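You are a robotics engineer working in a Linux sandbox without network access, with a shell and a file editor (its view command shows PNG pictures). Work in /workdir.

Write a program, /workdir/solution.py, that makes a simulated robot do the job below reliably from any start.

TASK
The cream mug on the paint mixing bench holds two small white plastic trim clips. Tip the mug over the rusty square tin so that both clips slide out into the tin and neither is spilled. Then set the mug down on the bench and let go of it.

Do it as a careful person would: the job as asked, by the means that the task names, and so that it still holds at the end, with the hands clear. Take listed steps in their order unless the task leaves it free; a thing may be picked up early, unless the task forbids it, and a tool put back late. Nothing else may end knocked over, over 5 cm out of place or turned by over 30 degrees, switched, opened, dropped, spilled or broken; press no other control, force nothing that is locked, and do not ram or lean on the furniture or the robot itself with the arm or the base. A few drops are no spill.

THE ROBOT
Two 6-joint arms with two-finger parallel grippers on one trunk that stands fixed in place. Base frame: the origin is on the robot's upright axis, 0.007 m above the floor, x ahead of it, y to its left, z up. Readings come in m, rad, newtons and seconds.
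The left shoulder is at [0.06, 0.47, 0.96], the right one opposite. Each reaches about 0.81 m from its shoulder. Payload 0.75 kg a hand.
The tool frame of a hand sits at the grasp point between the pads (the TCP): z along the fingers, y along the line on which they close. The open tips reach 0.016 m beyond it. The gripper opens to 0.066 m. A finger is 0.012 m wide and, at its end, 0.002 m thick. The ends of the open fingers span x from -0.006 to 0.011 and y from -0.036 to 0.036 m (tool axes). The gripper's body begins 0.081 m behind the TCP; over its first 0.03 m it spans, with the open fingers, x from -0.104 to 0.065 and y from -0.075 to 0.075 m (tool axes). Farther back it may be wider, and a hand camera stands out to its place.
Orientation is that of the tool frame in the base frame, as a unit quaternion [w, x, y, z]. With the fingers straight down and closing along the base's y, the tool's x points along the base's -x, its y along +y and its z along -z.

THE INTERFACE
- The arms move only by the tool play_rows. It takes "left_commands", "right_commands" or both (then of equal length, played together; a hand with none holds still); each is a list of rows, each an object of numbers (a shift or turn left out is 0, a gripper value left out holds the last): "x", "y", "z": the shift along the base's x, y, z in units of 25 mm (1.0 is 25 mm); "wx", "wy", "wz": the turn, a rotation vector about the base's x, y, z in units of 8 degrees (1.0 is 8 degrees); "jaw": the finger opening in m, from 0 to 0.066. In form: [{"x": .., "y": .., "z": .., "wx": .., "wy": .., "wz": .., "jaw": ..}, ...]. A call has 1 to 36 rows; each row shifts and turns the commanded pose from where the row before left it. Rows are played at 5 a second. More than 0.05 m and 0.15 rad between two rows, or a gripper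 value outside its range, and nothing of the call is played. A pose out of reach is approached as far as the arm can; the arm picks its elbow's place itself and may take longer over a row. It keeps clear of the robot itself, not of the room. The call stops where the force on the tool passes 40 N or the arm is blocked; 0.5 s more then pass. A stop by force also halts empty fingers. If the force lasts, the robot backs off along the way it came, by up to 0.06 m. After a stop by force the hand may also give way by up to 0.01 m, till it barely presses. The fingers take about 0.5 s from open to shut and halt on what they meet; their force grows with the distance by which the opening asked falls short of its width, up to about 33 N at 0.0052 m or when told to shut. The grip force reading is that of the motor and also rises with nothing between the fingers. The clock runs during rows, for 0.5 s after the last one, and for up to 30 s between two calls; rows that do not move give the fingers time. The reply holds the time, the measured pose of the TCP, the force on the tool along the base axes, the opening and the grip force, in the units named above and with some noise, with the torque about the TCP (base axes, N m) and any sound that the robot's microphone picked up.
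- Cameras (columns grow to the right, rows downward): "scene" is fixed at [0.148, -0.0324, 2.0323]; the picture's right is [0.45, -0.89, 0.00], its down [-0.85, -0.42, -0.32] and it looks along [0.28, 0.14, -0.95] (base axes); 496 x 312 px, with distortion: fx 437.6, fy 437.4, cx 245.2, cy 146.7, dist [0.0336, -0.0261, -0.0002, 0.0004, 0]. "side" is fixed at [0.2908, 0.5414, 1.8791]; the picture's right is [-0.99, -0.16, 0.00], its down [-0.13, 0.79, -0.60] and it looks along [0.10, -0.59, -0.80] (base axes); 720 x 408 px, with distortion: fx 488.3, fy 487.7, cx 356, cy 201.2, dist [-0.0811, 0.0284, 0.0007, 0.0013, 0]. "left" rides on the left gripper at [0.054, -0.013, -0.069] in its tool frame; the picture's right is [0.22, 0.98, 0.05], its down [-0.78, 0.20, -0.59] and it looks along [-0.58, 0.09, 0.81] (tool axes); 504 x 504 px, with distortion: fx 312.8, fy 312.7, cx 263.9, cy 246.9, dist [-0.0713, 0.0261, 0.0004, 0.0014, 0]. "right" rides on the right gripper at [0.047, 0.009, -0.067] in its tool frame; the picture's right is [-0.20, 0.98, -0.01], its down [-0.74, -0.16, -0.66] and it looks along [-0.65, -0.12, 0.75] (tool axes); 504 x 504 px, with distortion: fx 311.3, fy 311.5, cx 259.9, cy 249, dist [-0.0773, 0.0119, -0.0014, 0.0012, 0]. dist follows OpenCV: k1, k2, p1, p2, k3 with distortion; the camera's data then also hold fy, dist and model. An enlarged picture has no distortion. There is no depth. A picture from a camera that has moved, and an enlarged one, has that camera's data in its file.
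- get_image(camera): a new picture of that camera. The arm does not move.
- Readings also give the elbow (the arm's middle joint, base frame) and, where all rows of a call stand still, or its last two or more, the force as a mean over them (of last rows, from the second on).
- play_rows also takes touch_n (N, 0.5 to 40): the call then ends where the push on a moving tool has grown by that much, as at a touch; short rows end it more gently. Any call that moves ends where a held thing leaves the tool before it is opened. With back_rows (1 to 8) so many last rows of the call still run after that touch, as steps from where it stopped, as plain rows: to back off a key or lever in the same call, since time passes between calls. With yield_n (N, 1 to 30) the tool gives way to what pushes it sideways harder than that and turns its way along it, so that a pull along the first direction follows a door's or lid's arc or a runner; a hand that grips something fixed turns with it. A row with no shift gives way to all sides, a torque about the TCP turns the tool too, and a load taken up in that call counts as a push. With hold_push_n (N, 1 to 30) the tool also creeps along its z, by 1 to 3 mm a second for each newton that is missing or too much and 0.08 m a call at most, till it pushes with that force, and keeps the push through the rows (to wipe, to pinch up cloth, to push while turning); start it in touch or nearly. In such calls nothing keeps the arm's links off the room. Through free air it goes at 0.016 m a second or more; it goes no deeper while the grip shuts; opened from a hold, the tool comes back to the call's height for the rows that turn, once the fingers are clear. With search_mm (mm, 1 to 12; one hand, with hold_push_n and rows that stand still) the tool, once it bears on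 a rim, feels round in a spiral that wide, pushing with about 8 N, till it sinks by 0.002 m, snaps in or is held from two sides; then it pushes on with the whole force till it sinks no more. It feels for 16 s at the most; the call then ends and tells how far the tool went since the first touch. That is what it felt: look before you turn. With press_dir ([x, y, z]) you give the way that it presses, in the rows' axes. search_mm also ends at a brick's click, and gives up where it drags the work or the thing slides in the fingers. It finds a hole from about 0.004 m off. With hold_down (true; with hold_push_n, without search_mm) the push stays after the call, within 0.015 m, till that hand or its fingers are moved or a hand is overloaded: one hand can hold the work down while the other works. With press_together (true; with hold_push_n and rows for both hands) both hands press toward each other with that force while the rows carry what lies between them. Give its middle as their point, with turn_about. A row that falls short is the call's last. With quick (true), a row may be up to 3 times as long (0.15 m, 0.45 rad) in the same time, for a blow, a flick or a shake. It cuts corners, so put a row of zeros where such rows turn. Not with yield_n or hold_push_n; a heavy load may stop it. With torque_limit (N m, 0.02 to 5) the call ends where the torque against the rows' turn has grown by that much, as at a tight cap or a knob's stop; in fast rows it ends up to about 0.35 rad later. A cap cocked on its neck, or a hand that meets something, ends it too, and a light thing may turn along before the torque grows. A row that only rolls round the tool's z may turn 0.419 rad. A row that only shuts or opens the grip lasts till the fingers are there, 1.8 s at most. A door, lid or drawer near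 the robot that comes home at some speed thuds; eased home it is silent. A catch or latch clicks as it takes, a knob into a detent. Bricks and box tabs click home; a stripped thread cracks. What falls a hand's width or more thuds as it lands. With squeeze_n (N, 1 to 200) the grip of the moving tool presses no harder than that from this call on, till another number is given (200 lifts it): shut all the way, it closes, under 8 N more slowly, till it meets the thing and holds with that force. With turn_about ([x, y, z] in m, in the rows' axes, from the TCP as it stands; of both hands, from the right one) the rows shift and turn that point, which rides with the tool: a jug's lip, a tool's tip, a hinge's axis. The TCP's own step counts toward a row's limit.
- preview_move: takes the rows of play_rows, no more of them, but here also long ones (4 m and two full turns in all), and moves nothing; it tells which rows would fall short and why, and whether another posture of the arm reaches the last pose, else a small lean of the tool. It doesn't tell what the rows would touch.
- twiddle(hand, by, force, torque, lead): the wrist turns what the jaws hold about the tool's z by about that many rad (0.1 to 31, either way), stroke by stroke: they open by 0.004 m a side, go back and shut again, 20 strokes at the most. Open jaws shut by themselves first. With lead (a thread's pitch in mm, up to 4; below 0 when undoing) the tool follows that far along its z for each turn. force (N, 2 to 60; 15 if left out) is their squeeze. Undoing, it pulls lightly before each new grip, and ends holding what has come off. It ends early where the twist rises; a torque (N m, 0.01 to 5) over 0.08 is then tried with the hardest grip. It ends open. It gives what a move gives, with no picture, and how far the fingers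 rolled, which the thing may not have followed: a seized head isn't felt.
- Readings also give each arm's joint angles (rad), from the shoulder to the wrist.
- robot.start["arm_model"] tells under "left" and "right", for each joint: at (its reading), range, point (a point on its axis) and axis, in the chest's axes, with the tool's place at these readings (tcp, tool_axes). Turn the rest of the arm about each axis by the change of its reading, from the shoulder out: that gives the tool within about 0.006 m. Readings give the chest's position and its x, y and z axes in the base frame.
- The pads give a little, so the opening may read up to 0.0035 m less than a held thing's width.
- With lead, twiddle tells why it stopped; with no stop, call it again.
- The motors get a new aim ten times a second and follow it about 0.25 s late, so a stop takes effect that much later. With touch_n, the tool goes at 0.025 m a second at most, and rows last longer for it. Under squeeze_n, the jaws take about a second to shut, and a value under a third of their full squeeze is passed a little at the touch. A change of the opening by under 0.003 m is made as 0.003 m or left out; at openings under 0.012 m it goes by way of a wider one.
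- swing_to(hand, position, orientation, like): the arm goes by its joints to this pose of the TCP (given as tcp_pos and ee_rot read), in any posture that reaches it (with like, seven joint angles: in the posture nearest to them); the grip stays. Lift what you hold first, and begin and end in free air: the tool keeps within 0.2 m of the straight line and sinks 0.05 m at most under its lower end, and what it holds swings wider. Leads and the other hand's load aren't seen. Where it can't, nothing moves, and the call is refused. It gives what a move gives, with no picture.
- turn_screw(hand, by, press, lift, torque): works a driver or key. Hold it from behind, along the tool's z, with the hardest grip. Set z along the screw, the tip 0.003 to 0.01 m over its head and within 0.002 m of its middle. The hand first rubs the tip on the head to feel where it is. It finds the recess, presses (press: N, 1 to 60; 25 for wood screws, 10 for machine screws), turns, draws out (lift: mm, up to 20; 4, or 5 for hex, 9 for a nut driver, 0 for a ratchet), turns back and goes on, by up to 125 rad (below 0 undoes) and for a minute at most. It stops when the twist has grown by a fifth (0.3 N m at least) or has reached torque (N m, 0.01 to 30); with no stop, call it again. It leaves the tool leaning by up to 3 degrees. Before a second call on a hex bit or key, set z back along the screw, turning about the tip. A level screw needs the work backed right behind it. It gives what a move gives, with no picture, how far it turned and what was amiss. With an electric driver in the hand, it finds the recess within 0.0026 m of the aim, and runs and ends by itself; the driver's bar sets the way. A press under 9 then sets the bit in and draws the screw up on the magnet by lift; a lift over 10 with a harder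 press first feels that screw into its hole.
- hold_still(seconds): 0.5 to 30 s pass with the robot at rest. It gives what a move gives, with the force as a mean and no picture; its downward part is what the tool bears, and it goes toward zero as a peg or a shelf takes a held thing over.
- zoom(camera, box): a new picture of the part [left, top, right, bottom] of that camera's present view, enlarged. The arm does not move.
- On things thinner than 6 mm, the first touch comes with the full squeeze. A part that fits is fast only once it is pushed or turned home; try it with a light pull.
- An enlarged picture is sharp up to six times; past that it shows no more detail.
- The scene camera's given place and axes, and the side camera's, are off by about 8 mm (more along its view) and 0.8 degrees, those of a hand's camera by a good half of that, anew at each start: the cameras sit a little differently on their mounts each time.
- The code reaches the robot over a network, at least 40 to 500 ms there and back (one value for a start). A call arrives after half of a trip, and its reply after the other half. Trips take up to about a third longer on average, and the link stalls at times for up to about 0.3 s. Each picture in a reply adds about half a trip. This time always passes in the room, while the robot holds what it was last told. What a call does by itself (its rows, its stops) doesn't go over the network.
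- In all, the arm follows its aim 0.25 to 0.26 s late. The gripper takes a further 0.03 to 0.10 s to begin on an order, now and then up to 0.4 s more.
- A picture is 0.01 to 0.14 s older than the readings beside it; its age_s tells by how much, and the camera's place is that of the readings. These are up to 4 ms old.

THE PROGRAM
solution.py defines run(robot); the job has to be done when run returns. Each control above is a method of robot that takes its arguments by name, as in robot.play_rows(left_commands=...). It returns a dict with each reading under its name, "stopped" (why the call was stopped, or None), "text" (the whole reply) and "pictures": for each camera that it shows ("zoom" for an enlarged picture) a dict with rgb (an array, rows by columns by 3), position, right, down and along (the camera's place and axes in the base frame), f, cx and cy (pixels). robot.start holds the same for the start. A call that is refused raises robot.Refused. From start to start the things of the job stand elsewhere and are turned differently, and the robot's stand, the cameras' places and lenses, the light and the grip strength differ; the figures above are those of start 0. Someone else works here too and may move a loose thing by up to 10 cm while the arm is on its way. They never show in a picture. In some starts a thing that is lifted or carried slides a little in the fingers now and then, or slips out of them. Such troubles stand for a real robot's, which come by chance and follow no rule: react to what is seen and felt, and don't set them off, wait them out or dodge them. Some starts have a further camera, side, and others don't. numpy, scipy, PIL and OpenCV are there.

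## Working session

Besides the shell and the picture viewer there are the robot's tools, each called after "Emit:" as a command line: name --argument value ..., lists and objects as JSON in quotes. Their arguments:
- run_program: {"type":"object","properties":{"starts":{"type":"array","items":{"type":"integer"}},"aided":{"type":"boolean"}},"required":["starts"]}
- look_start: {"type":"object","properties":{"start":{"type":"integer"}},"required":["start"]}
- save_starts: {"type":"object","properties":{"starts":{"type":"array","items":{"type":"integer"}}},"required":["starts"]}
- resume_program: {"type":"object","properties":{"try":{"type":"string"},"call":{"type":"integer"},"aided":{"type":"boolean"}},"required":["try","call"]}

Start 0 reads:
time: 0.0
left_tcp_pos: [0.3001, 0.4704, 1.1577]
left_ee_rot: [-0.004, 0.001, 1.0, 0.0]
left_contact_force: [-1.4, 0.3, -0.2]
left_ft_torque: [0.0, -0.05, 0.01]
left_gripper_width: 0.0661
left_gripper_force: 0.1
left_joint angles: [-0.002, -0.337, 0.0, 1.587, 0.0, 1.901, -0.003]
left_elbow: [0.017, 0.47, 1.2629]
right_tcp_pos: [0.3003, -0.4701, 1.1582]
right_ee_rot: [-0.003, 0.002, 1.0, 0.001]
right_contact_force: [-0.3, 0.0, 0.1]
right_ft_torque: [-0.02, 0.06, -0.01]
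right_gripper_width: 0.0661
right_gripper_force: 0.0
right_joint angles: [0.0, -0.337, 0.0, 1.585, 0.002, 1.899, 0.003]
right_elbow: [0.0172, -0.4699, 1.263]
chest position: [0.0001, -0.0001, 0.96]
chest axes: [[1.0, 0.0, 0.0], [0.0, 1.0, 0.0], [0.0, 0.0, 1.0]]
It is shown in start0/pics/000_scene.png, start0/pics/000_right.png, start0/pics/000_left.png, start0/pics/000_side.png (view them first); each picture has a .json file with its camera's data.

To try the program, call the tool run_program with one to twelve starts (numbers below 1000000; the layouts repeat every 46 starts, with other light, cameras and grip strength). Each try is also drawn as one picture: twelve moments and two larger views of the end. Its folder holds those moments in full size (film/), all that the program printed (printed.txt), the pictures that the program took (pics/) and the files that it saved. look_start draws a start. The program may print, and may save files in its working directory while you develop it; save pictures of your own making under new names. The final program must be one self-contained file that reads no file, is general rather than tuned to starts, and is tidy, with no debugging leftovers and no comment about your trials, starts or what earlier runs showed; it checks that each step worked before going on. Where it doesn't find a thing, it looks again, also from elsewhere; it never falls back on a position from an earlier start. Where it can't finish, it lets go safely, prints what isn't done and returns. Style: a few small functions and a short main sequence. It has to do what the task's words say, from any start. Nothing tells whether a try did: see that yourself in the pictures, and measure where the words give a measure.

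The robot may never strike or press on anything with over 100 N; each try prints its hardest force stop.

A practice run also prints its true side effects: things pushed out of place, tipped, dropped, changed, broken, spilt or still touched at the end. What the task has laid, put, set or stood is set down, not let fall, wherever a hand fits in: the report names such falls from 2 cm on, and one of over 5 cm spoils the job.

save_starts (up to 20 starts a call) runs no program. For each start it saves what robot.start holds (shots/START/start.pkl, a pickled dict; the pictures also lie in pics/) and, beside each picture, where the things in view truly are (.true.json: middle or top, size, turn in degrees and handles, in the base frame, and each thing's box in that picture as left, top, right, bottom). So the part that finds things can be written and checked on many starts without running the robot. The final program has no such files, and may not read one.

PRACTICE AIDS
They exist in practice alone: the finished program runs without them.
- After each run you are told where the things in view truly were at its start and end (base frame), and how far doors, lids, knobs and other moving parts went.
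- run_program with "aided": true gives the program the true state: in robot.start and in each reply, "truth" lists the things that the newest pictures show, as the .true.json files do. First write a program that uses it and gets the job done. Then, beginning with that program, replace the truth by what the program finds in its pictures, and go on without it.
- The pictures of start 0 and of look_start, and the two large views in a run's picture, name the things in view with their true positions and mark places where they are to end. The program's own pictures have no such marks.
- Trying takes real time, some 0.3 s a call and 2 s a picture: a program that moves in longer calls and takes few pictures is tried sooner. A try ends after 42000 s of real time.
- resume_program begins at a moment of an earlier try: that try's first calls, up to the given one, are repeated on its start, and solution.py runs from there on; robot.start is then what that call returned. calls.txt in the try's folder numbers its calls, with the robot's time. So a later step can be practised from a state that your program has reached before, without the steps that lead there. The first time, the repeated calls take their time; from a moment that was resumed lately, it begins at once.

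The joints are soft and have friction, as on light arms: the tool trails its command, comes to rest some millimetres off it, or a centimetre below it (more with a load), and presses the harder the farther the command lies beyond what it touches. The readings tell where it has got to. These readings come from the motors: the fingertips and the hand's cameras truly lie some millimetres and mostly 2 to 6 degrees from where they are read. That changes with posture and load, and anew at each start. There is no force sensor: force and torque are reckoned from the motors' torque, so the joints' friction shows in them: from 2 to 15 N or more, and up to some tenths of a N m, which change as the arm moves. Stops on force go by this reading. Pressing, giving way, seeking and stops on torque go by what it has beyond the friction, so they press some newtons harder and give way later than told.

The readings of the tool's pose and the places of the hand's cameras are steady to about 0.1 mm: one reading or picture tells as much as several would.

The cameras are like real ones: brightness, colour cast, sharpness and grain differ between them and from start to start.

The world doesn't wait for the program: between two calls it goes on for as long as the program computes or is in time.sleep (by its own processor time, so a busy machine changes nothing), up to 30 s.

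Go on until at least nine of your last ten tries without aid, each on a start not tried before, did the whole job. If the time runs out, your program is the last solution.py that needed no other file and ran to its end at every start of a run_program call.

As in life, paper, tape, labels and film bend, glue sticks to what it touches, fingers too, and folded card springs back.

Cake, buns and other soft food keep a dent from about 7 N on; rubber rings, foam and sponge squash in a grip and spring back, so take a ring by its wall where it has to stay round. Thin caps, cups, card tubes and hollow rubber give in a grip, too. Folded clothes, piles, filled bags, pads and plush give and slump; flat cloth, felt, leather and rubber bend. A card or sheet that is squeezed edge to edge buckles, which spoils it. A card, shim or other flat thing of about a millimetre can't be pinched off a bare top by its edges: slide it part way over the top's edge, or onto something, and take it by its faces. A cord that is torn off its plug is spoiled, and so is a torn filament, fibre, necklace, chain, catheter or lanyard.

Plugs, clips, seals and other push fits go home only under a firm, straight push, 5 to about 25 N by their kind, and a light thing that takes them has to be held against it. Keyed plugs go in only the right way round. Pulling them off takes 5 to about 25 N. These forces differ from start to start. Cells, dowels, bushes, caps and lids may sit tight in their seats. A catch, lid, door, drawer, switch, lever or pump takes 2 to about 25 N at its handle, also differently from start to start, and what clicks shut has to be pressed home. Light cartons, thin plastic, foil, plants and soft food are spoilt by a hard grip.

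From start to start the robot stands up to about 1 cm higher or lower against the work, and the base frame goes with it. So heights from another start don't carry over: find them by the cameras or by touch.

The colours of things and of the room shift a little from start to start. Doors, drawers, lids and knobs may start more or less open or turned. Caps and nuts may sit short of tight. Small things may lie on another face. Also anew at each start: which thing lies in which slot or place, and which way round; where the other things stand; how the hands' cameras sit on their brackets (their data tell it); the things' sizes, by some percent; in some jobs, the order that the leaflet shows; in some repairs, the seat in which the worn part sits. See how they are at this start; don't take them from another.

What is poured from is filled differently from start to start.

```bash
cd /workdir; ls -laR . | head -50; for f in start0/pics/*.json; do echo $f; cat $f; echo; done; nproc; free -g; python3 -c "import cv2, scipy, numpy; print(cv2.__version__, scipy.__version__, numpy.__version__)"; pip list 2>/dev/null
```

```text
.:
total 16
drwxr-xr-x  4 agent agent 4096 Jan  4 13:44 .
drwxr-xr-x 22 root  root  4096 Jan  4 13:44 ..
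drwxr-xr-x  2 agent agent 4096 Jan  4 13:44 pics
drwxr-xr-x  3 agent agent 4096 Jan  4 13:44 start0

./pics:
total 8
drwxr-xr-x 2 agent agent 4096 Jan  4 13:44 .
drwxr-xr-x 4 agent agent 4096 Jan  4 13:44 ..

./start0:
total 12
drwxr-xr-x 3 agent agent 4096 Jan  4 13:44 .
drwxr-xr-x 4 agent agent 4096 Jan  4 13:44 ..
drwxr-xr-x 2 agent agent 4096 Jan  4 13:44 pics

./start0/pics:
total 1296
drwxr-xr-x 2 agent agent   4096 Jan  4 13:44 .
drwxr-xr-x 3 agent agent   4096 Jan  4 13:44 ..
-rw-r--r-- 1 agent agent    277 Jan  1  1970 000_left.json
-rw-r--r-- 1 agent agent 357451 Jan  1  1970 000_left.png
-rw-r--r-- 1 agent agent    276 Jan  1  1970 000_right.json
-rw-r--r-- 1 agent agent 292552 Jan  1  1970 000_right.png
-rw-r--r-- 1 agent agent    276 Jan  1  1970 000_scene.json
-rw-r--r-- 1 agent agent 219238 Jan  1  1970 000_scene.png
-rw-r--r-- 1 agent agent    275 Jan  1  1970 000_side.json
-rw-r--r-- 1 agent agent 424074 Jan  1  1970 000_side.png
start0/pics/000_left.json
{"position": [0.2472, 0.4584, 1.2277], "right": [-0.2137, 0.9758, -0.0463], "down": [0.7887, 0.2002, 0.5812], "along": [0.5764, 0.0877, -0.8124], "f": 312.8, "cx": 263.9, "cy": 246.9, "fy": 312.7, "dist": [-0.0713, 0.0261, 0.0004, 0.0014, 0], "model": "radial", "age_s": 0.111}
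start0/pics/000_right.json
{"position": [0.2531, -0.4609, 1.2257], "right": [0.208, 0.978, 0.0158], "down": [0.7377, -0.1675, 0.654], "along": [0.6423, -0.1244, -0.7562], "f": 311.3, "cx": 259.9, "cy": 249.0, "fy": 311.5, "dist": [-0.0773, 0.0119, -0.0014, 0.0012, 0], "model": "radial", "age_s": 0.115}
start0/pics/000_scene.json
{"position": [0.148, -0.0324, 2.0323], "right": [0.4477, -0.8942, 0.0], "down": [-0.8486, -0.4249, -0.3152], "along": [0.2818, 0.1411, -0.949], "f": 437.6, "cx": 245.2, "cy": 146.7, "fy": 437.4, "dist": [0.0336, -0.0261, -0.0002, 0.0004, 0], "model": "radial", "age_s": 0.093}
start0/pics/000_side.json
{"position": [0.2908, 0.5414, 1.8791], "right": [-0.987, -0.1609, 0.0], "down": [-0.1284, 0.7875, -0.6028], "along": [0.097, -0.5949, -0.7979], "f": 488.3, "cx": 356.0, "cy": 201.2, "fy": 487.7, "dist": [-0.0811, 0.0284, 0.0007, 0.0013, 0], "model": "radial", "age_s": 0.084}
2
               total        used        free      shared  buff/cache   available
Mem:               3           0           3           0           0           3
Swap:              0           0           0
4.12.0 1.16.1 2.3.5
```

View /workdir/start0/pics/000_scene.png

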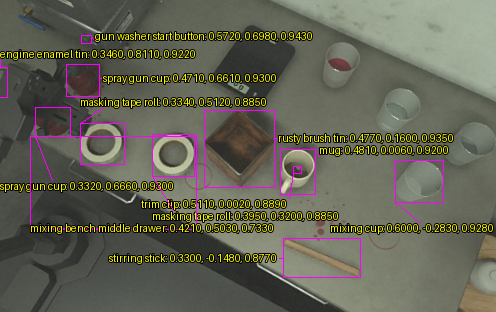

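View /workdir/start0/pics/000_right.png

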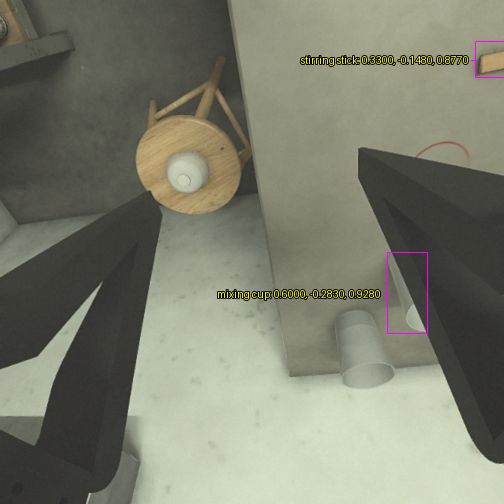

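View /workdir/start0/pics/000_left.png

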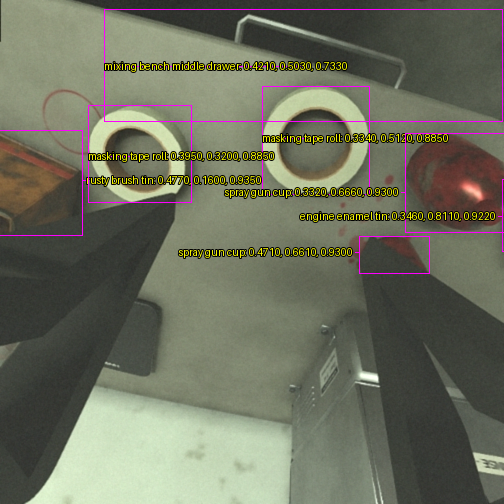

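View /workdir/start0/pics/000_side.png

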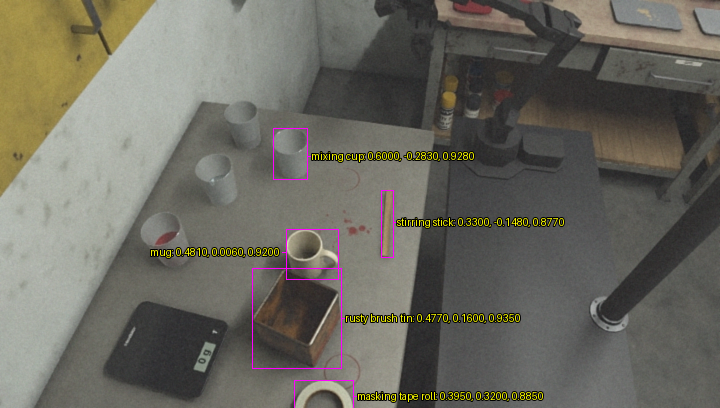

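Emit:
save_starts --starts '[0,1,2,3,4,5,6,7,8,9,10,11,12,13,14,15,16,17,18,19]'

```text
shots/0: start.pkl, pics/000_scene.true.json, pics/000_right.true.json, pics/000_left.true.json, pics/000_side.true.json
shots/1: start.pkl, pics/000_scene.true.json, pics/000_right.true.json, pics/000_left.true.json, pics/000_side.true.json
shots/2: start.pkl, pics/000_scene.true.json, pics/000_right.true.json, pics/000_left.true.json, pics/000_side.true.json
shots/3: start.pkl, pics/000_scene.true.json, pics/000_right.true.json, pics/000_left.true.json, pics/000_side.true.json
shots/4: start.pkl, 
shots/5: start.pkl, pics/000_scene.true.json, pics/000_right.true.json, pics/000_left.true.json, pics/000_side.true.json
shots/6: start.pkl, pics/000_scene.true.json, pics/000_right.true.json, pics/000_left.true.json, pics/000_side.true.json
shots/7: start.pkl, pics/000_scene.true.json, pics/000_right.true.json, pics/000_left.true.json, pics/000_side.true.json
shots/8: start.pkl, pics/000_scene.true.json, pics/000_right.true.json, pics/000_left.true.json, pics/000_side.true.json
shots/9: start.pkl, pics/000_scene.true.json, pics/000_right.true.json, pics/000_left.true.json, pics/000_side.true.json
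shots/10: start.pkl, pics/000_scene.true.json, pics/000_right.true.json, pics/000_left.true.json, pics/000_side.true.json
shots/11: start.pkl, pics/000_scene.true.json, pics/000_right.true.json, pics/000_left.true.json, pics/000_side.true.json
shots/12: start.pkl, pics/000_scene.true.json, pics/000_right.true.json, pics/000_left.true.json, pics/000_side.true.json
shots/13: start.pkl, pics/000_scene.true.json, pics/000_right.true.json, pics/000_left.true.json, pics/000_side.true.json
shots/14: start.pkl, pics/000_scene.true.json, pics/000_right.true.json, pics/000_left.true.json, pics/000_side.true.json
shots/15: start.pkl, pics/000_scene.true.json, pics/000_right.true.json, pics/000_left.true.json, pics/000_side.true.json
shots/16: start.pkl, pics/000_scene.true.json, pics/000_right.true.json, pics/000_left.true.json, pics/000_side.true.json
shots/17: start.pkl, pics/000_scene.true.json, pics/000_right.true.json, pics/000_left.true.json, pics/000_side.true.json
shots/18: start.pkl, pics/000_scene.true.json, pics/000_right.true.json, pics/000_left.true.json, pics/000_side.true.json
shots/19: start.pkl, pics/000_scene.true.json, pics/000_right.true.json, pics/000_left.true.json, pics/000_side.true.json
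```

```bash
cd /workdir; ls -R shots/0 shots/4; cat shots/0/pics/000_scene.true.json; echo; python3 -c "
import pickle
d=pickle.load(open('shots/0/start.pkl','rb'))
for k,v in d.items():
    if k=='pictures':
        for c,p in v.items(): print(c,{a:(b.shape if a=='rgb' else b) for a,b in p.items()})
    else: print(k,repr(v))
d=pickle.load(open('shots/4/start.pkl','rb'))
print(d.keys(), d.get('pictures',{}).keys())
"
```

```text
shots/0:
pics
start.pkl

shots/0/pics:
000_left.json
000_left.png
000_left.true.json
000_right.json
000_right.png
000_right.true.json
000_scene.json
000_scene.png
000_scene.true.json
000_side.json
000_side.png
000_side.true.json

shots/4:
pics
start.pkl

shots/4/pics:
000_left.json
000_left.png
000_right.json
000_right.png
000_scene.json
000_scene.png
000_side.json
000_side.png
{"time_s": 0.0, "things": [{"name": "mug", "centre": [0.481, 0.006, 0.92], "size": [0.116, 0.078, 0.095], "yaw": 174.0, "tilt": 0, "foot_top_z": [0.873, 0.968], "handles": [[0.427, 0.011, 0.928]], "box": [280, 149, 315, 194]}, {"name": "rusty brush tin", "centre": [0.477, 0.16, 0.935], "size": [0.124, 0.124, 0.125], "yaw": -106.0, "tilt": 0, "foot_top_z": [0.873, 0.998], "box": [204, 110, 274, 187]}, {"name": "trim clip", "centre": [0.511, 0.002, 0.889], "size": [0.018, 0.018, 0.018], "yaw": -96.0, "tilt": 0, "foot_top_z": [0.88, 0.898], "box": [293, 166, 301, 173]}, {"name": "masking tape roll", "centre": [0.334, 0.512, 0.885], "size": [0.107, 0.112, 0.025], "yaw": -90.0, "tilt": 0, "foot_top_z": [0.873, 0.898], "box": [80, 123, 124, 164]}, {"name": "spray gun cup", "centre": [0.332, 0.666, 0.93], "size": [0.078, 0.078, 0.115], "yaw": -104.0, "tilt": 0, "foot_top_z": [0.873, 0.988], "box": [35, 107, 70, 136]}, {"name": "masking tape roll", "centre": [0.395, 0.32, 0.885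], "size": [0.107, 0.112, 0.025], "yaw": -140.0, "tilt": 0, "foot_top_z": [0.873, 0.898], "box": [152, 134, 194, 176]}, {"name": "spray gun cup", "centre": [0.471, 0.661, 0.93], "size": [0.078, 0.078, 0.115], "yaw": -105.0, "tilt": 0, "foot_top_z": [0.873, 0.988], "box": [66, 64, 99, 96]}, {"name": "gun washer start button", "centre": [0.572, 0.698, 0.943], "handles": [[0.566, 0.698, 0.943]], "moves": "slides", "axis": [1.0, -0.03, 0.0], "now": -0.0, "shut_open": [0.0, 0.004], "box": [81, 35, 91, 43]}, {"name": "engine enamel tin", "centre": [0.346, 0.811, 0.922], "size": [0.086, 0.086, 0.098], "yaw": -105.0, "tilt": 0, "foot_top_z": [0.873, 0.971], "box": [-17, 67, 7, 97]}, {"name": "mixing cup", "centre": [0.6, -0.283, 0.928], "size": [0.09, 0.088, 0.11], "yaw": -92.0, "tilt": 0, "foot_top_z": [0.873, 0.983], "box": [395, 160, 443, 202]}, {"name": "stirring stick", "centre": [0.33, -0.148, 0.877], "size": [0.2, 0.018, 0.008], "yaw": -86.0, "tilt": 0, "foot_top_z": [0.873, 0.881], "box": [283, 238, 360, 277]}, {"name": "mixing bench middle drawer", "centre": [0.421, 0.503, 0.733], "handles": [[0.238, 0.508, 0.759]], "moves": "slides", "axis": [-1.0, 0.03, 0.0], "now": 0.0268, "shut_open": [0.0, 0.336], "box": [30, 136, 196, 229]}]}
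stopped None
text 'time: 0.0\nleft_tcp_pos: [0.3001, 0.4704, 1.1577]\nleft_ee_rot: [-0.004, 0.001, 1.0, 0.0]\nleft_contact_force: [-1.4, 0.3, -0.2]\nleft_ft_torque: [0.0, -0.05, 0.01]\nleft_gripper_width: 0.0661\nleft_gripper_force: 0.1\nleft_joint angles: [-0.002, -0.337, 0.0, 1.587, 0.0, 1.901, -0.003]\nleft_elbow: [0.017, 0.47, 1.2629]\nright_tcp_pos: [0.3003, -0.4701, 1.1582]\nright_ee_rot: [-0.003, 0.002, 1.0, 0.001]\nright_contact_force: [-0.3, 0.0, 0.1]\nright_ft_torque: [-0.02, 0.06, -0.01]\nright_gripper_width: 0.0661\nright_gripper_force: 0.0\nright_joint angles: [0.0, -0.337, 0.0, 1.585, 0.002, 1.899, 0.003]\nright_elbow: [0.0172, -0.4699, 1.263]\nchest position: [0.0001, -0.0001, 0.96]\nchest axes: [[1.0, 0.0, 0.0], [0.0, 1.0, 0.0], [0.0, 0.0, 1.0]]'
time 0.0
left_tcp_pos [0.3001, 0.4704, 1.1577]
left_ee_rot [-0.004, 0.001, 1.0, 0.0]
left_contact_force [-1.4, 0.3, -0.2]
left_ft_torque [0.0, -0.05, 0.01]
left_gripper_width 0.0661
left_gripper_force 0.1
left_joint angles [-0.002, -0.337, 0.0, 1.587, 0.0, 1.901, -0.003]
left_elbow [0.017, 0.47, 1.2629]
right_tcp_pos [0.3003, -0.4701, 1.1582]
right_ee_rot [-0.003, 0.002, 1.0, 0.001]
right_contact_force [-0.3, 0.0, 0.1]
right_ft_torque [-0.02, 0.06, -0.01]
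right_gripper_width 0.0661
right_gripper_force 0.0
right_joint angles [0.0, -0.337, 0.0, 1.585, 0.002, 1.899, 0.003]
right_elbow [0.0172, -0.4699, 1.263]
chest position [0.0001, -0.0001, 0.96]
chest axes [[1.0, 0.0, 0.0], [0.0, 1.0, 0.0], [0.0, 0.0, 1.0]]
scene {'position': array([ 0.148 , -0.0324,  2.0323]), 'right': array([ 0.4477, -0.8942,  0.    ]), 'down': array([-0.8486, -0.4249, -0.3152]), 'along': array([ 0.2818,  0.1411, -0.949 ]), 'f': 437.6, 'cx': 245.2, 'cy': 146.7, 'fy': 437.4, 'dist': array([ 0.0336, -0.0261, -0.0002,  0.0004,  0.    ]), 'model': 'radial', 'age_s': 0.093, 'rgb': (312, 496, 3)}
right {'position': array([ 0.2531, -0.4609,  1.2257]), 'right': array([0.208 , 0.978 , 0.0158]), 'down': array([ 0.7377, -0.1675,  0.654 ]), 'along': array([ 0.6423, -0.1244, -0.7562]), 'f': 311.3, 'cx': 259.9, 'cy': 249.0, 'fy': 311.5, 'dist': array([-0.0773,  0.0119, -0.0014,  0.0012,  0.    ]), 'model': 'radial', 'age_s': 0.115, 'rgb': (504, 504, 3)}
left {'position': array([0.2472, 0.4584, 1.2277]), 'right': array([-0.2137,  0.9758, -0.0463]), 'down': array([0.7887, 0.2002, 0.5812]), 'along': array([ 0.5764,  0.0877, -0.8124]), 'f': 312.8, 'cx': 263.9, 'cy': 246.9, 'fy': 312.7, 'dist': array([-0.0713,  0.0261,  0.0004,  0.0014,  0.    ]), 'model': 'radial', 'age_s': 0.111, 'rgb': (504, 504, 3)}
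side {'position': array([0.2908, 0.5414, 1.8791]), 'right': array([-0.987 , -0.1609,  0.    ]), 'down': array([-0.1284,  0.7875, -0.6028]), 'along': array([ 0.097 , -0.5949, -0.7979]), 'f': 488.3, 'cx': 356.0, 'cy': 201.2, 'fy': 487.7, 'dist': array([-0.0811,  0.0284,  0.0007,  0.0013,  0.    ]), 'model': 'radial', 'age_s': 0.084, 'rgb': (408, 720, 3)}
arm_model {'left': {'at': [-0.0014, -0.3365, 0.0, 1.5865, 0.00035, 1.90049, -0.00419], 'range': [[-3.05433, 3.05433], [-1.81514, 1.22173], [0.0, 0.0], [0.03491, 3.10669], [-3.05433, 3.05433], [-1.8326, 2.19911], [-3.05433, 3.05433]], 'point': [[0.06, 0.47, -0.048], [0.06, 0.47, 0.0], [0.06, 0.47, 0.0], [0.0172, 0.4699, 0.3028], [0.2069, 0.4702, 0.3659], [0.3018, 0.4703, 0.3974], [0.3009, 0.4703, 0.2927]], 'axis': [[0.0, 0.0, -1.0], [-0.0014, 1.0, 0.0], [0.0, 0.0, 0.0], [-0.0014, 1.0, 0.0], [-0.949, -0.0014, -0.3154], [-0.0013, 1.0, -0.0004], [0.0089, 0.0004, 1.0]], 'slides': [False, False, False, False, False, False, False], 'tcp': [0.3001, 0.4703, 0.1977], 'tool_axes': [[-1.0, 0.002, 0.0081], [0.002, 1.0, -0.0004], [-0.0081, -0.0004, -1.0]]}, 'right': {'at': [-0.00087, -0.3372, 0.0, 1.58528, 0.00157, 1.89979, 0.00314], 'range': [[-3.05433, 3.05433], [-1.81514, 1.22173], [0.0, 0.0], [0.03491, 3.10669], [-3.05433, 3.05433], [-1.8326, 2.19911], [-3.05433, 3.05433]], 'point': [[0.06, -0.47, -0.0481], [0.06, -0.47, 0.0], [0.06, -0.47, 0.0], [0.017, -0.47, 0.3028], [0.2066, -0.4701, 0.3662], [0.3015, -0.4702, 0.3979], [0.3008, -0.47, 0.2932]], 'axis': [[0.0, 0.0, 1.0], [0.0008, 1.0, 0.0], [0.0, 0.0, 0.0], [0.0008, 1.0, 0.0], [0.9484, -0.0008, 0.3171], [0.0003, 1.0, 0.0015], [-0.0063, 0.0015, -1.0]], 'slides': [False, False, False, False, False, False, False], 'tcp': [0.3003, -0.4699, 0.1982], 'tool_axes': [[-1.0, 0.0042, 0.0055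], [0.0042, 1.0, 0.0015], [-0.0055, 0.0015, -1.0]]}}
dict_keys(['stopped', 'text', 'time', 'left_tcp_pos', 'left_ee_rot', 'left_contact_force', 'left_ft_torque', 'left_gripper_width', 'left_gripper_force', 'left_joint angles', 'left_elbow', 'right_tcp_pos', 'right_ee_rot', 'right_contact_force', 'right_ft_torque', 'right_gripper_width', 'right_gripper_force', 'right_joint angles', 'right_elbow', 'chest position', 'chest axes', 'pictures', 'arm_model']) dict_keys(['scene', 'right', 'left', 'side'])
```

```bash
cd /workdir; mkdir -p dev view; cat > dev/summ.py <<'E'
import pickle,json,sys,os,glob
import numpy as np
for s in sorted(int(x) for x in os.listdir('shots')):
    d=pickle.load(open(f'shots/{s}/start.pkl','rb'))
    th={}
    for f in glob.glob(f'shots/{s}/pics/*.true.json'):
        for t in json.load(open(f))['things']:
            th[(t['name'],tuple(t['centre']))]=t
    p=d['pictures']['scene']
    print(s,list(d['pictures']),p['position'],p['rgb'].shape[:2],p['f'], 'L',d['left_tcp_pos'],'ch',d['chest position'])
    for (n,c),t in th.items():
        if n=='mug' or 'rusty' in n: print('    ',n,c,t['size'],t['yaw'],t['foot_top_z'],t.get('handles'))
E
python3 dev/summ.py
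cat > dev/mont.py <<'E'
import pickle,sys,cv2,numpy as np
cam=sys.argv[1]; out=sys.argv[2]; ss=[int(x) for x in sys.argv[3:]]
W,H=(500,330) if cam in('scene','side') else (380,380)
nc=4
ims=[]
for s in ss:
    d=pickle.load(open(f'shots/{s}/start.pkl','rb'))
    if cam not in d['pictures']: im=np.zeros((H,W,3),np.uint8)
    else:
        im=d['pictures'][cam]['rgb'][:,:,::-1]
        k=min(W/im.shape[1],H/im.shape[0]); r=cv2.resize(im,None,fx=k,fy=k,interpolation=cv2.INTER_AREA)[:H,:W]
        im=np.zeros((H,W,3),np.uint8); im[:r.shape[0],:r.shape[1]]=r
    cv2.putText(im,str(s),(5,20),0,0.7,(0,255,255),2); ims.append(im)
while len(ims)%nc: ims.append(np.zeros((H,W,3),np.uint8))
cv2.imwrite(out,np.vstack([np.hstack(ims[i:i+nc]) for i in range(0,len(ims),nc)]))
E
python3 dev/mont.py scene view/m1.png $(seq 0 19)
```

```text
0 ['scene', 'right', 'left', 'side'] [ 0.148  -0.0324  2.0323] (312, 496) 437.6 L [0.3001, 0.4704, 1.1577] ch [0.0001, -0.0001, 0.96]
     mug (0.481, 0.006, 0.92) [0.116, 0.078, 0.095] 174.0 [0.873, 0.968] [[0.427, 0.011, 0.928]]
     rusty brush tin (0.477, 0.16, 0.935) [0.124, 0.124, 0.125] -106.0 [0.873, 0.998] None
1 ['scene', 'right', 'left', 'side'] [ 0.4917 -0.0275  2.0815] (312, 496) 420.5 L [0.2997, 0.4692, 1.1572] ch [0.0001, -0.0001, 0.9599]
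     mug (0.534, -0.216, 0.934) [0.116, 0.078, 0.095] -159.0 [0.886, 0.981] [[0.484, -0.235, 0.942]]
     rusty brush tin (0.449, 0.017, 0.949) [0.124, 0.124, 0.125] 62.0 [0.886, 1.011] None
2 ['scene', 'right', 'left', 'side'] [0.6242 0.0272 2.0709] (312, 496) 429.0 L [0.3004, 0.4703, 1.1577] ch [-0.0003, -0.0, 0.9601]
     mug (0.539, -0.02, 0.928) [0.116, 0.078, 0.095] 165.0 [0.88, 0.975] [[0.487, -0.006, 0.936]]
     rusty brush tin (0.548, 0.313, 0.943) [0.124, 0.124, 0.125] 4.0 [0.88, 1.005] None
3 ['scene', 'right', 'left', 'side'] [0.6095 0.0027 2.0926] (312, 496) 407.3 L [0.3003, 0.4706, 1.1572] ch [-0.0001, -0.0, 0.9599]
     mug (0.614, -0.076, 0.93) [0.116, 0.078, 0.095] -158.0 [0.882, 0.977] [[0.564, -0.096, 0.938]]
     rusty brush tin (0.52, 0.061, 0.945) [0.124, 0.124, 0.125] -65.0 [0.882, 1.007] None
4 ['scene', 'right', 'left', 'side'] [ 0.5746 -0.5366  1.8801] (312, 496) 399.5 L [0.2999, 0.4698, 1.1573] ch [-0.0001, 0.0002, 0.96]
5 ['scene', 'right', 'left', 'side'] [ 0.3098 -0.1192  2.0486] (312, 496) 424.7 L [0.3005, 0.47, 1.1579] ch [-0.0001, -0.0, 0.96]
     mug (0.389, -0.095, 0.921) [0.116, 0.078, 0.095] 173.0 [0.874, 0.969] [[0.336, -0.088, 0.929]]
     rusty brush tin (0.351, 0.089, 0.936) [0.124, 0.124, 0.125] -16.0 [0.874, 0.999] None
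6 ['scene', 'right', 'left', 'side'] [ 0.6164 -0.0524  2.0648] (312, 496) 398.6 L [0.3, 0.4697, 1.1572] ch [-0.0001, -0.0, 0.96]
     mug (0.526, -0.113, 0.929) [0.116, 0.078, 0.095] 177.0 [0.882, 0.977] [[0.473, -0.11, 0.937]]
     rusty brush tin (0.497, 0.166, 0.944) [0.124, 0.124, 0.125] -88.0 [0.882, 1.007] None
7 ['scene', 'right', 'left', 'side'] [ 0.3662 -0.3326  2.0153] (312, 496) 420.5 L [0.3002, 0.4696, 1.1576] ch [0.0001, -0.0001, 0.96]
     mug (0.425, -0.167, 0.936) [0.116, 0.078, 0.095] -176.0 [0.889, 0.984] [[0.372, -0.171, 0.944]]
     rusty brush tin (0.469, 0.008, 0.951) [0.124, 0.124, 0.125] -143.0 [0.889, 1.014] None
8 ['scene', 'right', 'left', 'side'] [0.6267 0.1873 2.0672] (312, 496) 412.2 L [0.3003, 0.4704, 1.1576] ch [0.0, -0.0, 0.96]
     mug (0.542, -0.094, 0.928) [0.116, 0.078, 0.095] 171.0 [0.88, 0.975] [[0.489, -0.086, 0.936]]
     rusty brush tin (0.575, 0.14, 0.943) [0.124, 0.124, 0.125] 116.0 [0.88, 1.005] None
9 ['scene', 'right', 'left', 'side'] [ 0.5033 -0.2163  2.045 ] (312, 496) 429.0 L [0.3, 0.4696, 1.1575] ch [0.0002, 0.0001, 0.9599]
     mug (0.455, -0.114, 0.936) [0.116, 0.078, 0.095] 164.0 [0.888, 0.983] [[0.403, -0.099, 0.944]]
     rusty brush tin (0.46, 0.053, 0.951) [0.124, 0.124, 0.125] -110.0 [0.888, 1.013] None
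10 ['scene', 'right', 'left', 'side'] [ 0.4267 -0.0431  2.0659] (312, 496) 429.0 L [0.3004, 0.4696, 1.1574] ch [0.0, 0.0002, 0.9601]
     mug (0.461, -0.068, 0.925) [0.116, 0.078, 0.095] -172.0 [0.878, 0.973] [[0.408, -0.076, 0.933]]
     rusty brush tin (0.451, 0.084, 0.94) [0.124, 0.124, 0.125] 55.0 [0.878, 1.003] None
11 ['scene', 'right', 'left', 'side'] [ 0.4977 -0.6157  1.8246] (312, 496) 436.5 L [0.3004, 0.4704, 1.1579] ch [0.0001, 0.0001, 0.9599]
     mug (0.389, -0.159, 0.931) [0.116, 0.078, 0.095] 173.0 [0.884, 0.979] [[0.336, -0.153, 0.939]]
     rusty brush tin (0.458, 0.025, 0.946) [0.124, 0.124, 0.125] -127.0 [0.884, 1.009] None
12 ['scene', 'right', 'left', 'side'] [ 0.7003 -0.5528  1.845 ] (312, 496) 410.8 L [0.3004, 0.4706, 1.1574] ch [-0.0, -0.0, 0.9599]
     mug (0.468, -0.112, 0.928) [0.116, 0.078, 0.095] 175.0 [0.88, 0.975] [[0.414, -0.108, 0.936]]
     rusty brush tin (0.563, 0.181, 0.943) [0.124, 0.124, 0.125] 93.0 [0.88, 1.005] None
13 ['scene', 'right', 'left', 'side'] [ 0.2765 -0.6447  1.8018] (312, 496) 412.2 L [0.2999, 0.4703, 1.1579] ch [0.0001, -0.0002, 0.9599]
     mug (0.572, 0.005, 0.921) [0.116, 0.078, 0.095] 179.0 [0.873, 0.968] [[0.518, 0.007, 0.929]]
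     rusty brush tin (0.587, 0.203, 0.936) [0.124, 0.124, 0.125] 120.0 [0.873, 0.998] None
14 ['scene', 'right', 'left', 'side'] [ 0.5109 -0.5502  1.8577] (312, 496) 389.3 L [0.3003, 0.47, 1.1577] ch [0.0, 0.0002, 0.9601]
     mug (0.465, -0.142, 0.926) [0.116, 0.078, 0.095] 172.0 [0.878, 0.973] [[0.412, -0.135, 0.934]]
     rusty brush tin (0.397, 0.102, 0.941) [0.124, 0.124, 0.125] 112.0 [0.878, 1.003] None
15 ['scene', 'right', 'left', 'side'] [ 0.6873 -0.51    1.9257] (312, 496) 362.1 L [0.3003, 0.4704, 1.158] ch [0.0, 0.0001, 0.9601]
     mug (0.637, -0.155, 0.931) [0.116, 0.078, 0.095] -170.0 [0.883, 0.978] [[0.584, -0.165, 0.939]]
     rusty brush tin (0.584, 0.18, 0.946) [0.124, 0.124, 0.125] -165.0 [0.883, 1.008] None
16 ['scene', 'right', 'left', 'side'] [0.7351 0.0487 2.0609] (312, 496) 429.5 L [0.3001, 0.4704, 1.1569] ch [0.0002, -0.0001, 0.96]
     mug (0.593, -0.093, 0.934) [0.116, 0.078, 0.095] 166.0 [0.887, 0.982] [[0.541, -0.08, 0.942]]
     rusty brush tin (0.545, 0.06, 0.949) [0.124, 0.124, 0.125] 165.0 [0.887, 1.012] None
17 ['scene', 'right', 'left', 'side'] [0.4723 0.0483 2.0495] (312, 496) 416.3 L [0.3001, 0.4695, 1.1578] ch [0.0, 0.0001, 0.9602]
     mug (0.489, -0.12, 0.922) [0.116, 0.078, 0.095] -175.0 [0.874, 0.969] [[0.436, -0.125, 0.93]]
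     rusty brush tin (0.408, 0.132, 0.937) [0.124, 0.124, 0.125] 20.0 [0.874, 0.999] None
18 ['scene', 'right', 'left', 'side'] [0.2112 0.6835 1.7361] (312, 496) 433.2 L [0.3002, 0.4695, 1.1573] ch [0.0001, -0.0001, 0.9601]
     mug (0.498, -0.169, 0.926) [0.116, 0.078, 0.095] -174.0 [0.879, 0.974] [[0.444, -0.175, 0.934]]
     rusty brush tin (0.482, 0.022, 0.941) [0.124, 0.124, 0.125] 11.0 [0.879, 1.004] None
19 ['scene', 'right', 'left', 'side'] [0.3611 0.5511 1.8803] (312, 496) 391.2 L [0.2998, 0.4703, 1.1575] ch [0.0002, 0.0001, 0.96]
     mug (0.48, 0.036, 0.919) [0.116, 0.078, 0.095] 174.0 [0.872, 0.967] [[0.427, 0.042, 0.927]]
     rusty brush tin (0.491, 0.169, 0.934) [0.124, 0.124, 0.125] 70.0 [0.872, 0.997] None
```

View /workdir/view/m1.png

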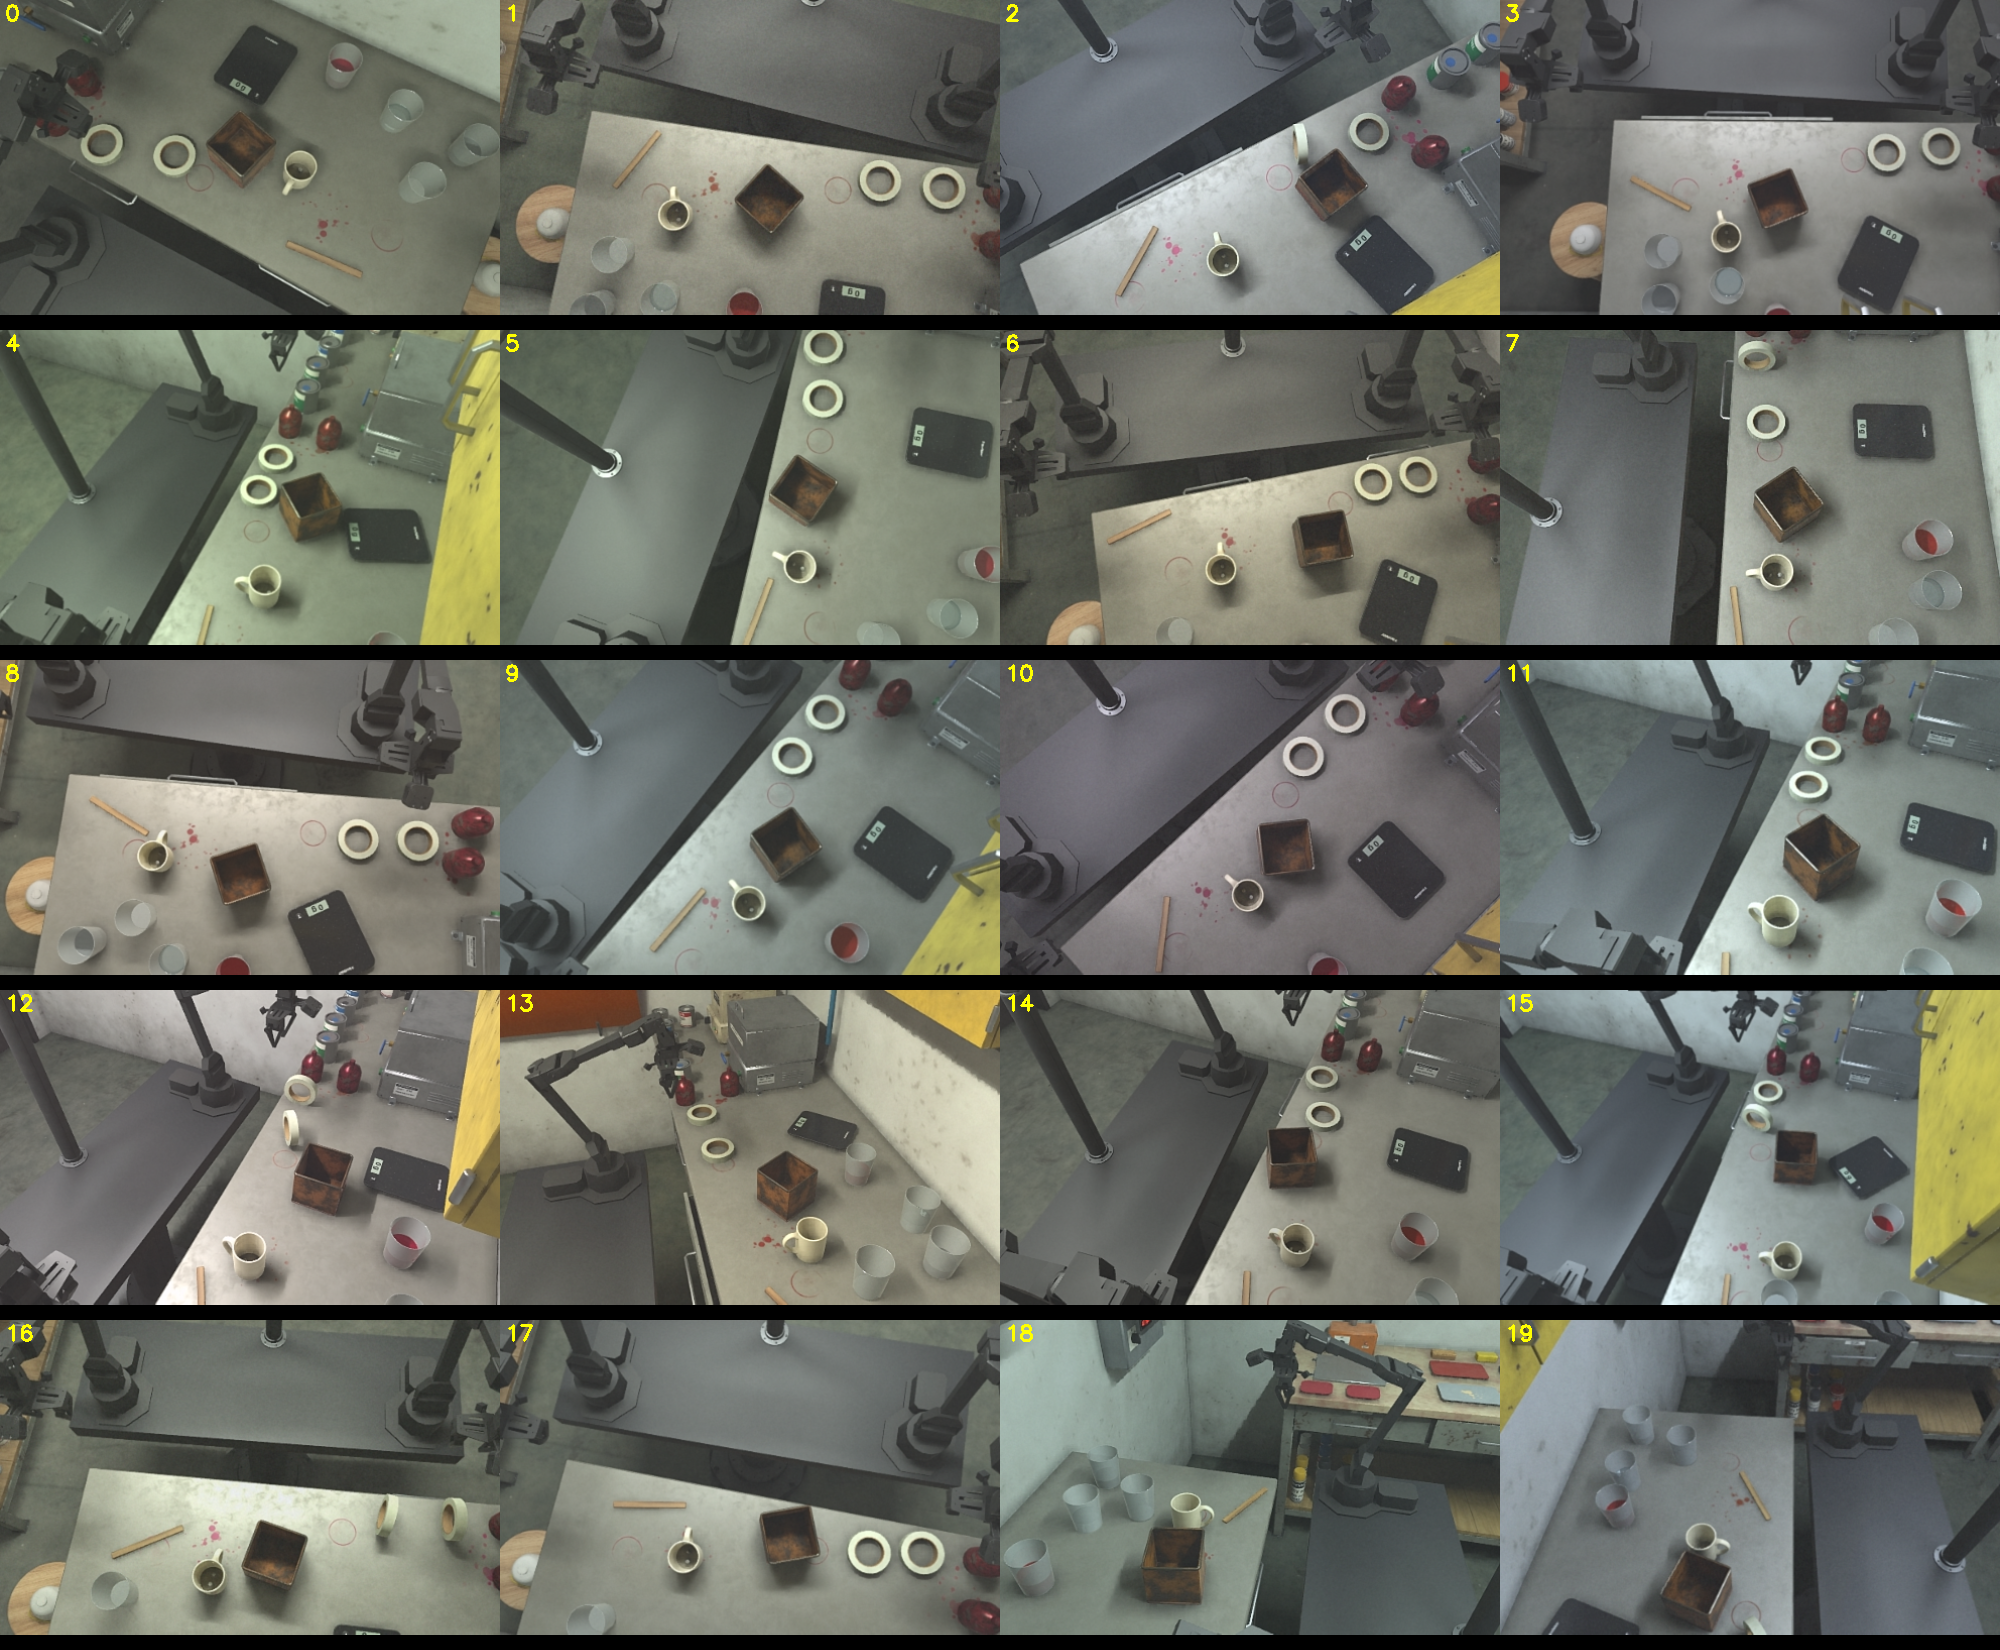

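```bash
cd /workdir; cat > solution.py <<'E'
import numpy as np, pickle, os, sys
def proj(p,X):
    d=np.asarray(X)-p['position']; z=d@p['along']
    return np.array([p['cx']+p['f']*(d@p['right'])/z,p['cy']+p['f']*(d@p['down'])/z])
def run(robot):
    s=robot.start
    print(os.getcwd(), [m for m in dir(robot) if not m.startswith('_')])
    print(s['truth'])
    out=[]
    tr=s['truth']
    if isinstance(tr,dict): tr=tr['things']
    for name in('mug','rusty brush tin'):
        t=[t for t in tr if t['name']==name][0]
        for cam in('scene','side'):
            u,v=proj(s['pictures'][cam],t['centre'])
            h=35 if name=='mug' else 55
            r=robot.zoom(camera=cam,box=[int(u-h),int(v-h),int(u+h),int(v+h)])
            print(r.keys()); print(r['text'])
            print({k:{a:(b.shape if a=='rgb' else b) for a,b in p.items()} for k,p in r['pictures'].items()})
            out.append(r)
    r=robot.play_rows(right_commands=[{'y':1.0}]*8)
    print(r.keys(),r['text'],r['pictures'].keys()); out.append(r)
    r=robot.preview_move(right_commands=[{'y':30.0}])
    print(r)
    r=robot.get_image(camera='right'); print(r.keys(),r['text']); out.append(r)
    r=robot.hold_still(seconds=0.5); print(r.keys(),r['text'])
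    pickle.dump(out,open('out.pkl','wb'))
E
```

```text
(no output)
```

Emit:
run_program --starts '[13]' --aided true

```text
start 13: the program ran to its end; ended at 6 s after 8 calls; force stops 0; side effects: none; picture: runs/002_start13/film.png
truly, at the start (base frame, m): mug middle [0.572, 0.005, 0.921], turned 179.0 degrees; rusty brush tin middle [0.587, 0.203, 0.936], turned 120.0 degrees; masking tape roll middle [0.427, 0.478, 0.886], turned -151.0 degrees; masking tape roll middle [0.408, 0.707, 0.886], turned -36.0 degrees; spray gun cup middle [0.362, 0.842, 0.931], turned -100.0 degrees
truly, at the end (base frame, m): mug middle [0.572, 0.005, 0.921], turned 179.0 degrees; rusty brush tin middle [0.587, 0.203, 0.936], turned 120.0 degrees; masking tape roll middle [0.427, 0.478, 0.886], turned -151.0 degrees; stirring stick middle [0.495, -0.164, 0.877], turned -62.0 degrees; masking tape roll middle [0.408, 0.707, 0.886], turned -36.0 degrees; spray gun cup middle [0.362, 0.842, 0.931], turned -100.0 degrees
0.0 rad; no clear posture reaches the last pose from here)', 'right hand would fall short': 'row 1 (row 1: joint 5 at its end (1 is at the shoulder); short by 0.566 m and 0.0 rad; no clear posture reaches the last pose from here)', 'truth': [{'name': 'mug', 'centre': [0.572, 0.005, 0.921], 'size': [0.116, 0.078, 0.095], 'yaw': 179.0, 'tilt': 0, 'foot_top_z': [0.873, 0.968], 'handles': [[0.518, 0.007, 0.929]]}, {'name': 'rusty brush tin', 'centre': [0.587, 0.203, 0.936], 'size': [0.124, 0.124, 0.125], 'yaw': 120.0, 'tilt': 0, 'foot_top_z': [0.873, 0.998]}, {'name': 'masking tape roll', 'centre': [0.427, 0.478, 0.886], 'size': [0.107, 0.112, 0.025], 'yaw': -151.0, 'tilt': 0, 'foot_top_z': [0.873, 0.898]}, {'name': 'stirring stick',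 'centre': [0.495, -0.164, 0.877], 'size': [0.2, 0.018, 0.008], 'yaw': -62.0, 'tilt': 0, 'foot_top_z': [0.873, 0.881]}, {'name': 'masking tape roll', 'centre': [0.408, 0.707, 0.886], 'size': [0.107, 0.112, 0.025], 'yaw': -36.0, 'tilt': 0, 'foot_top_z': [0.873, 0.898]}, {'name': 'spray gun cup', 'centre': [0.362, 0.842, 0.931], 'size': [0.078, 0.078, 0.115], 'yaw': -100.0, 'tilt': 0, 'foot_top_z': [0.873, 0.988]}], 'pictures': {}}
dict_keys(['stopped', 'text', 'taken', 'truth', 'pictures']) taken
dict_keys(['stopped', 'text', 'time', 'left_tcp_pos', 'left_ee_rot', 'left_contact_force', 'left_mean force', 'left_ft_torque', 'left_gripper_width', 'left_gripper_force', 'left_joint angles', 'left_elbow', 'right_tcp_pos', 'right_ee_rot', 'right_contact_force', 'right_mean force', 'right_ft_torque', 'right_gripper_width', 'right_gripper_force', 'right_joint angles', 'right_elbow', 'chest position', 'chest axes', 'truth', 'pictures']) time: 5.4
left_tcp_pos: [0.2999, 0.4703, 1.1579]
left_ee_rot: [-0.004, 0.001, 1.0, 0.0]
left_contact_force: [-1.3, -1.3, -1.4]
left_mean force: [-0.42, -1.13, -1.84]
left_ft_torque: [0.05, -0.38, 0.06]
left_gripper_width: 0.0661
left_gripper_force: 0.0
left_joint angles: [-0.002, -0.337, 0.0, 1.587, 0.0, 1.901, -0.003]
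left_elbow: [0.017, 0.47, 1.263]
right_tcp_pos: [0.2984, -0.2694, 1.158]
right_ee_rot: [-0.004, -0.002, 1.0, -0.004]
right_contact_force: [-8.5, -8.7, -11.8]
right_mean force: [-8.6, -8.01, -11.58]
right_ft_torque: [0.33, -0.21, 0.05]
right_gripper_width: 0.0661
right_gripper_force: 0.1
right_joint angles: [0.7, -0.101, 0.0, 1.356, -0.002, 1.899, 0.696]
right_elbow: [0.082, -0.4508, 1.2649]
chest position: [0.0001, -0.0002, 0.9599]
chest axes: [[1.0, 0.0, 0.0], [0.0, 1.0, 0.0], [0.0, 0.0, 1.0]]
```

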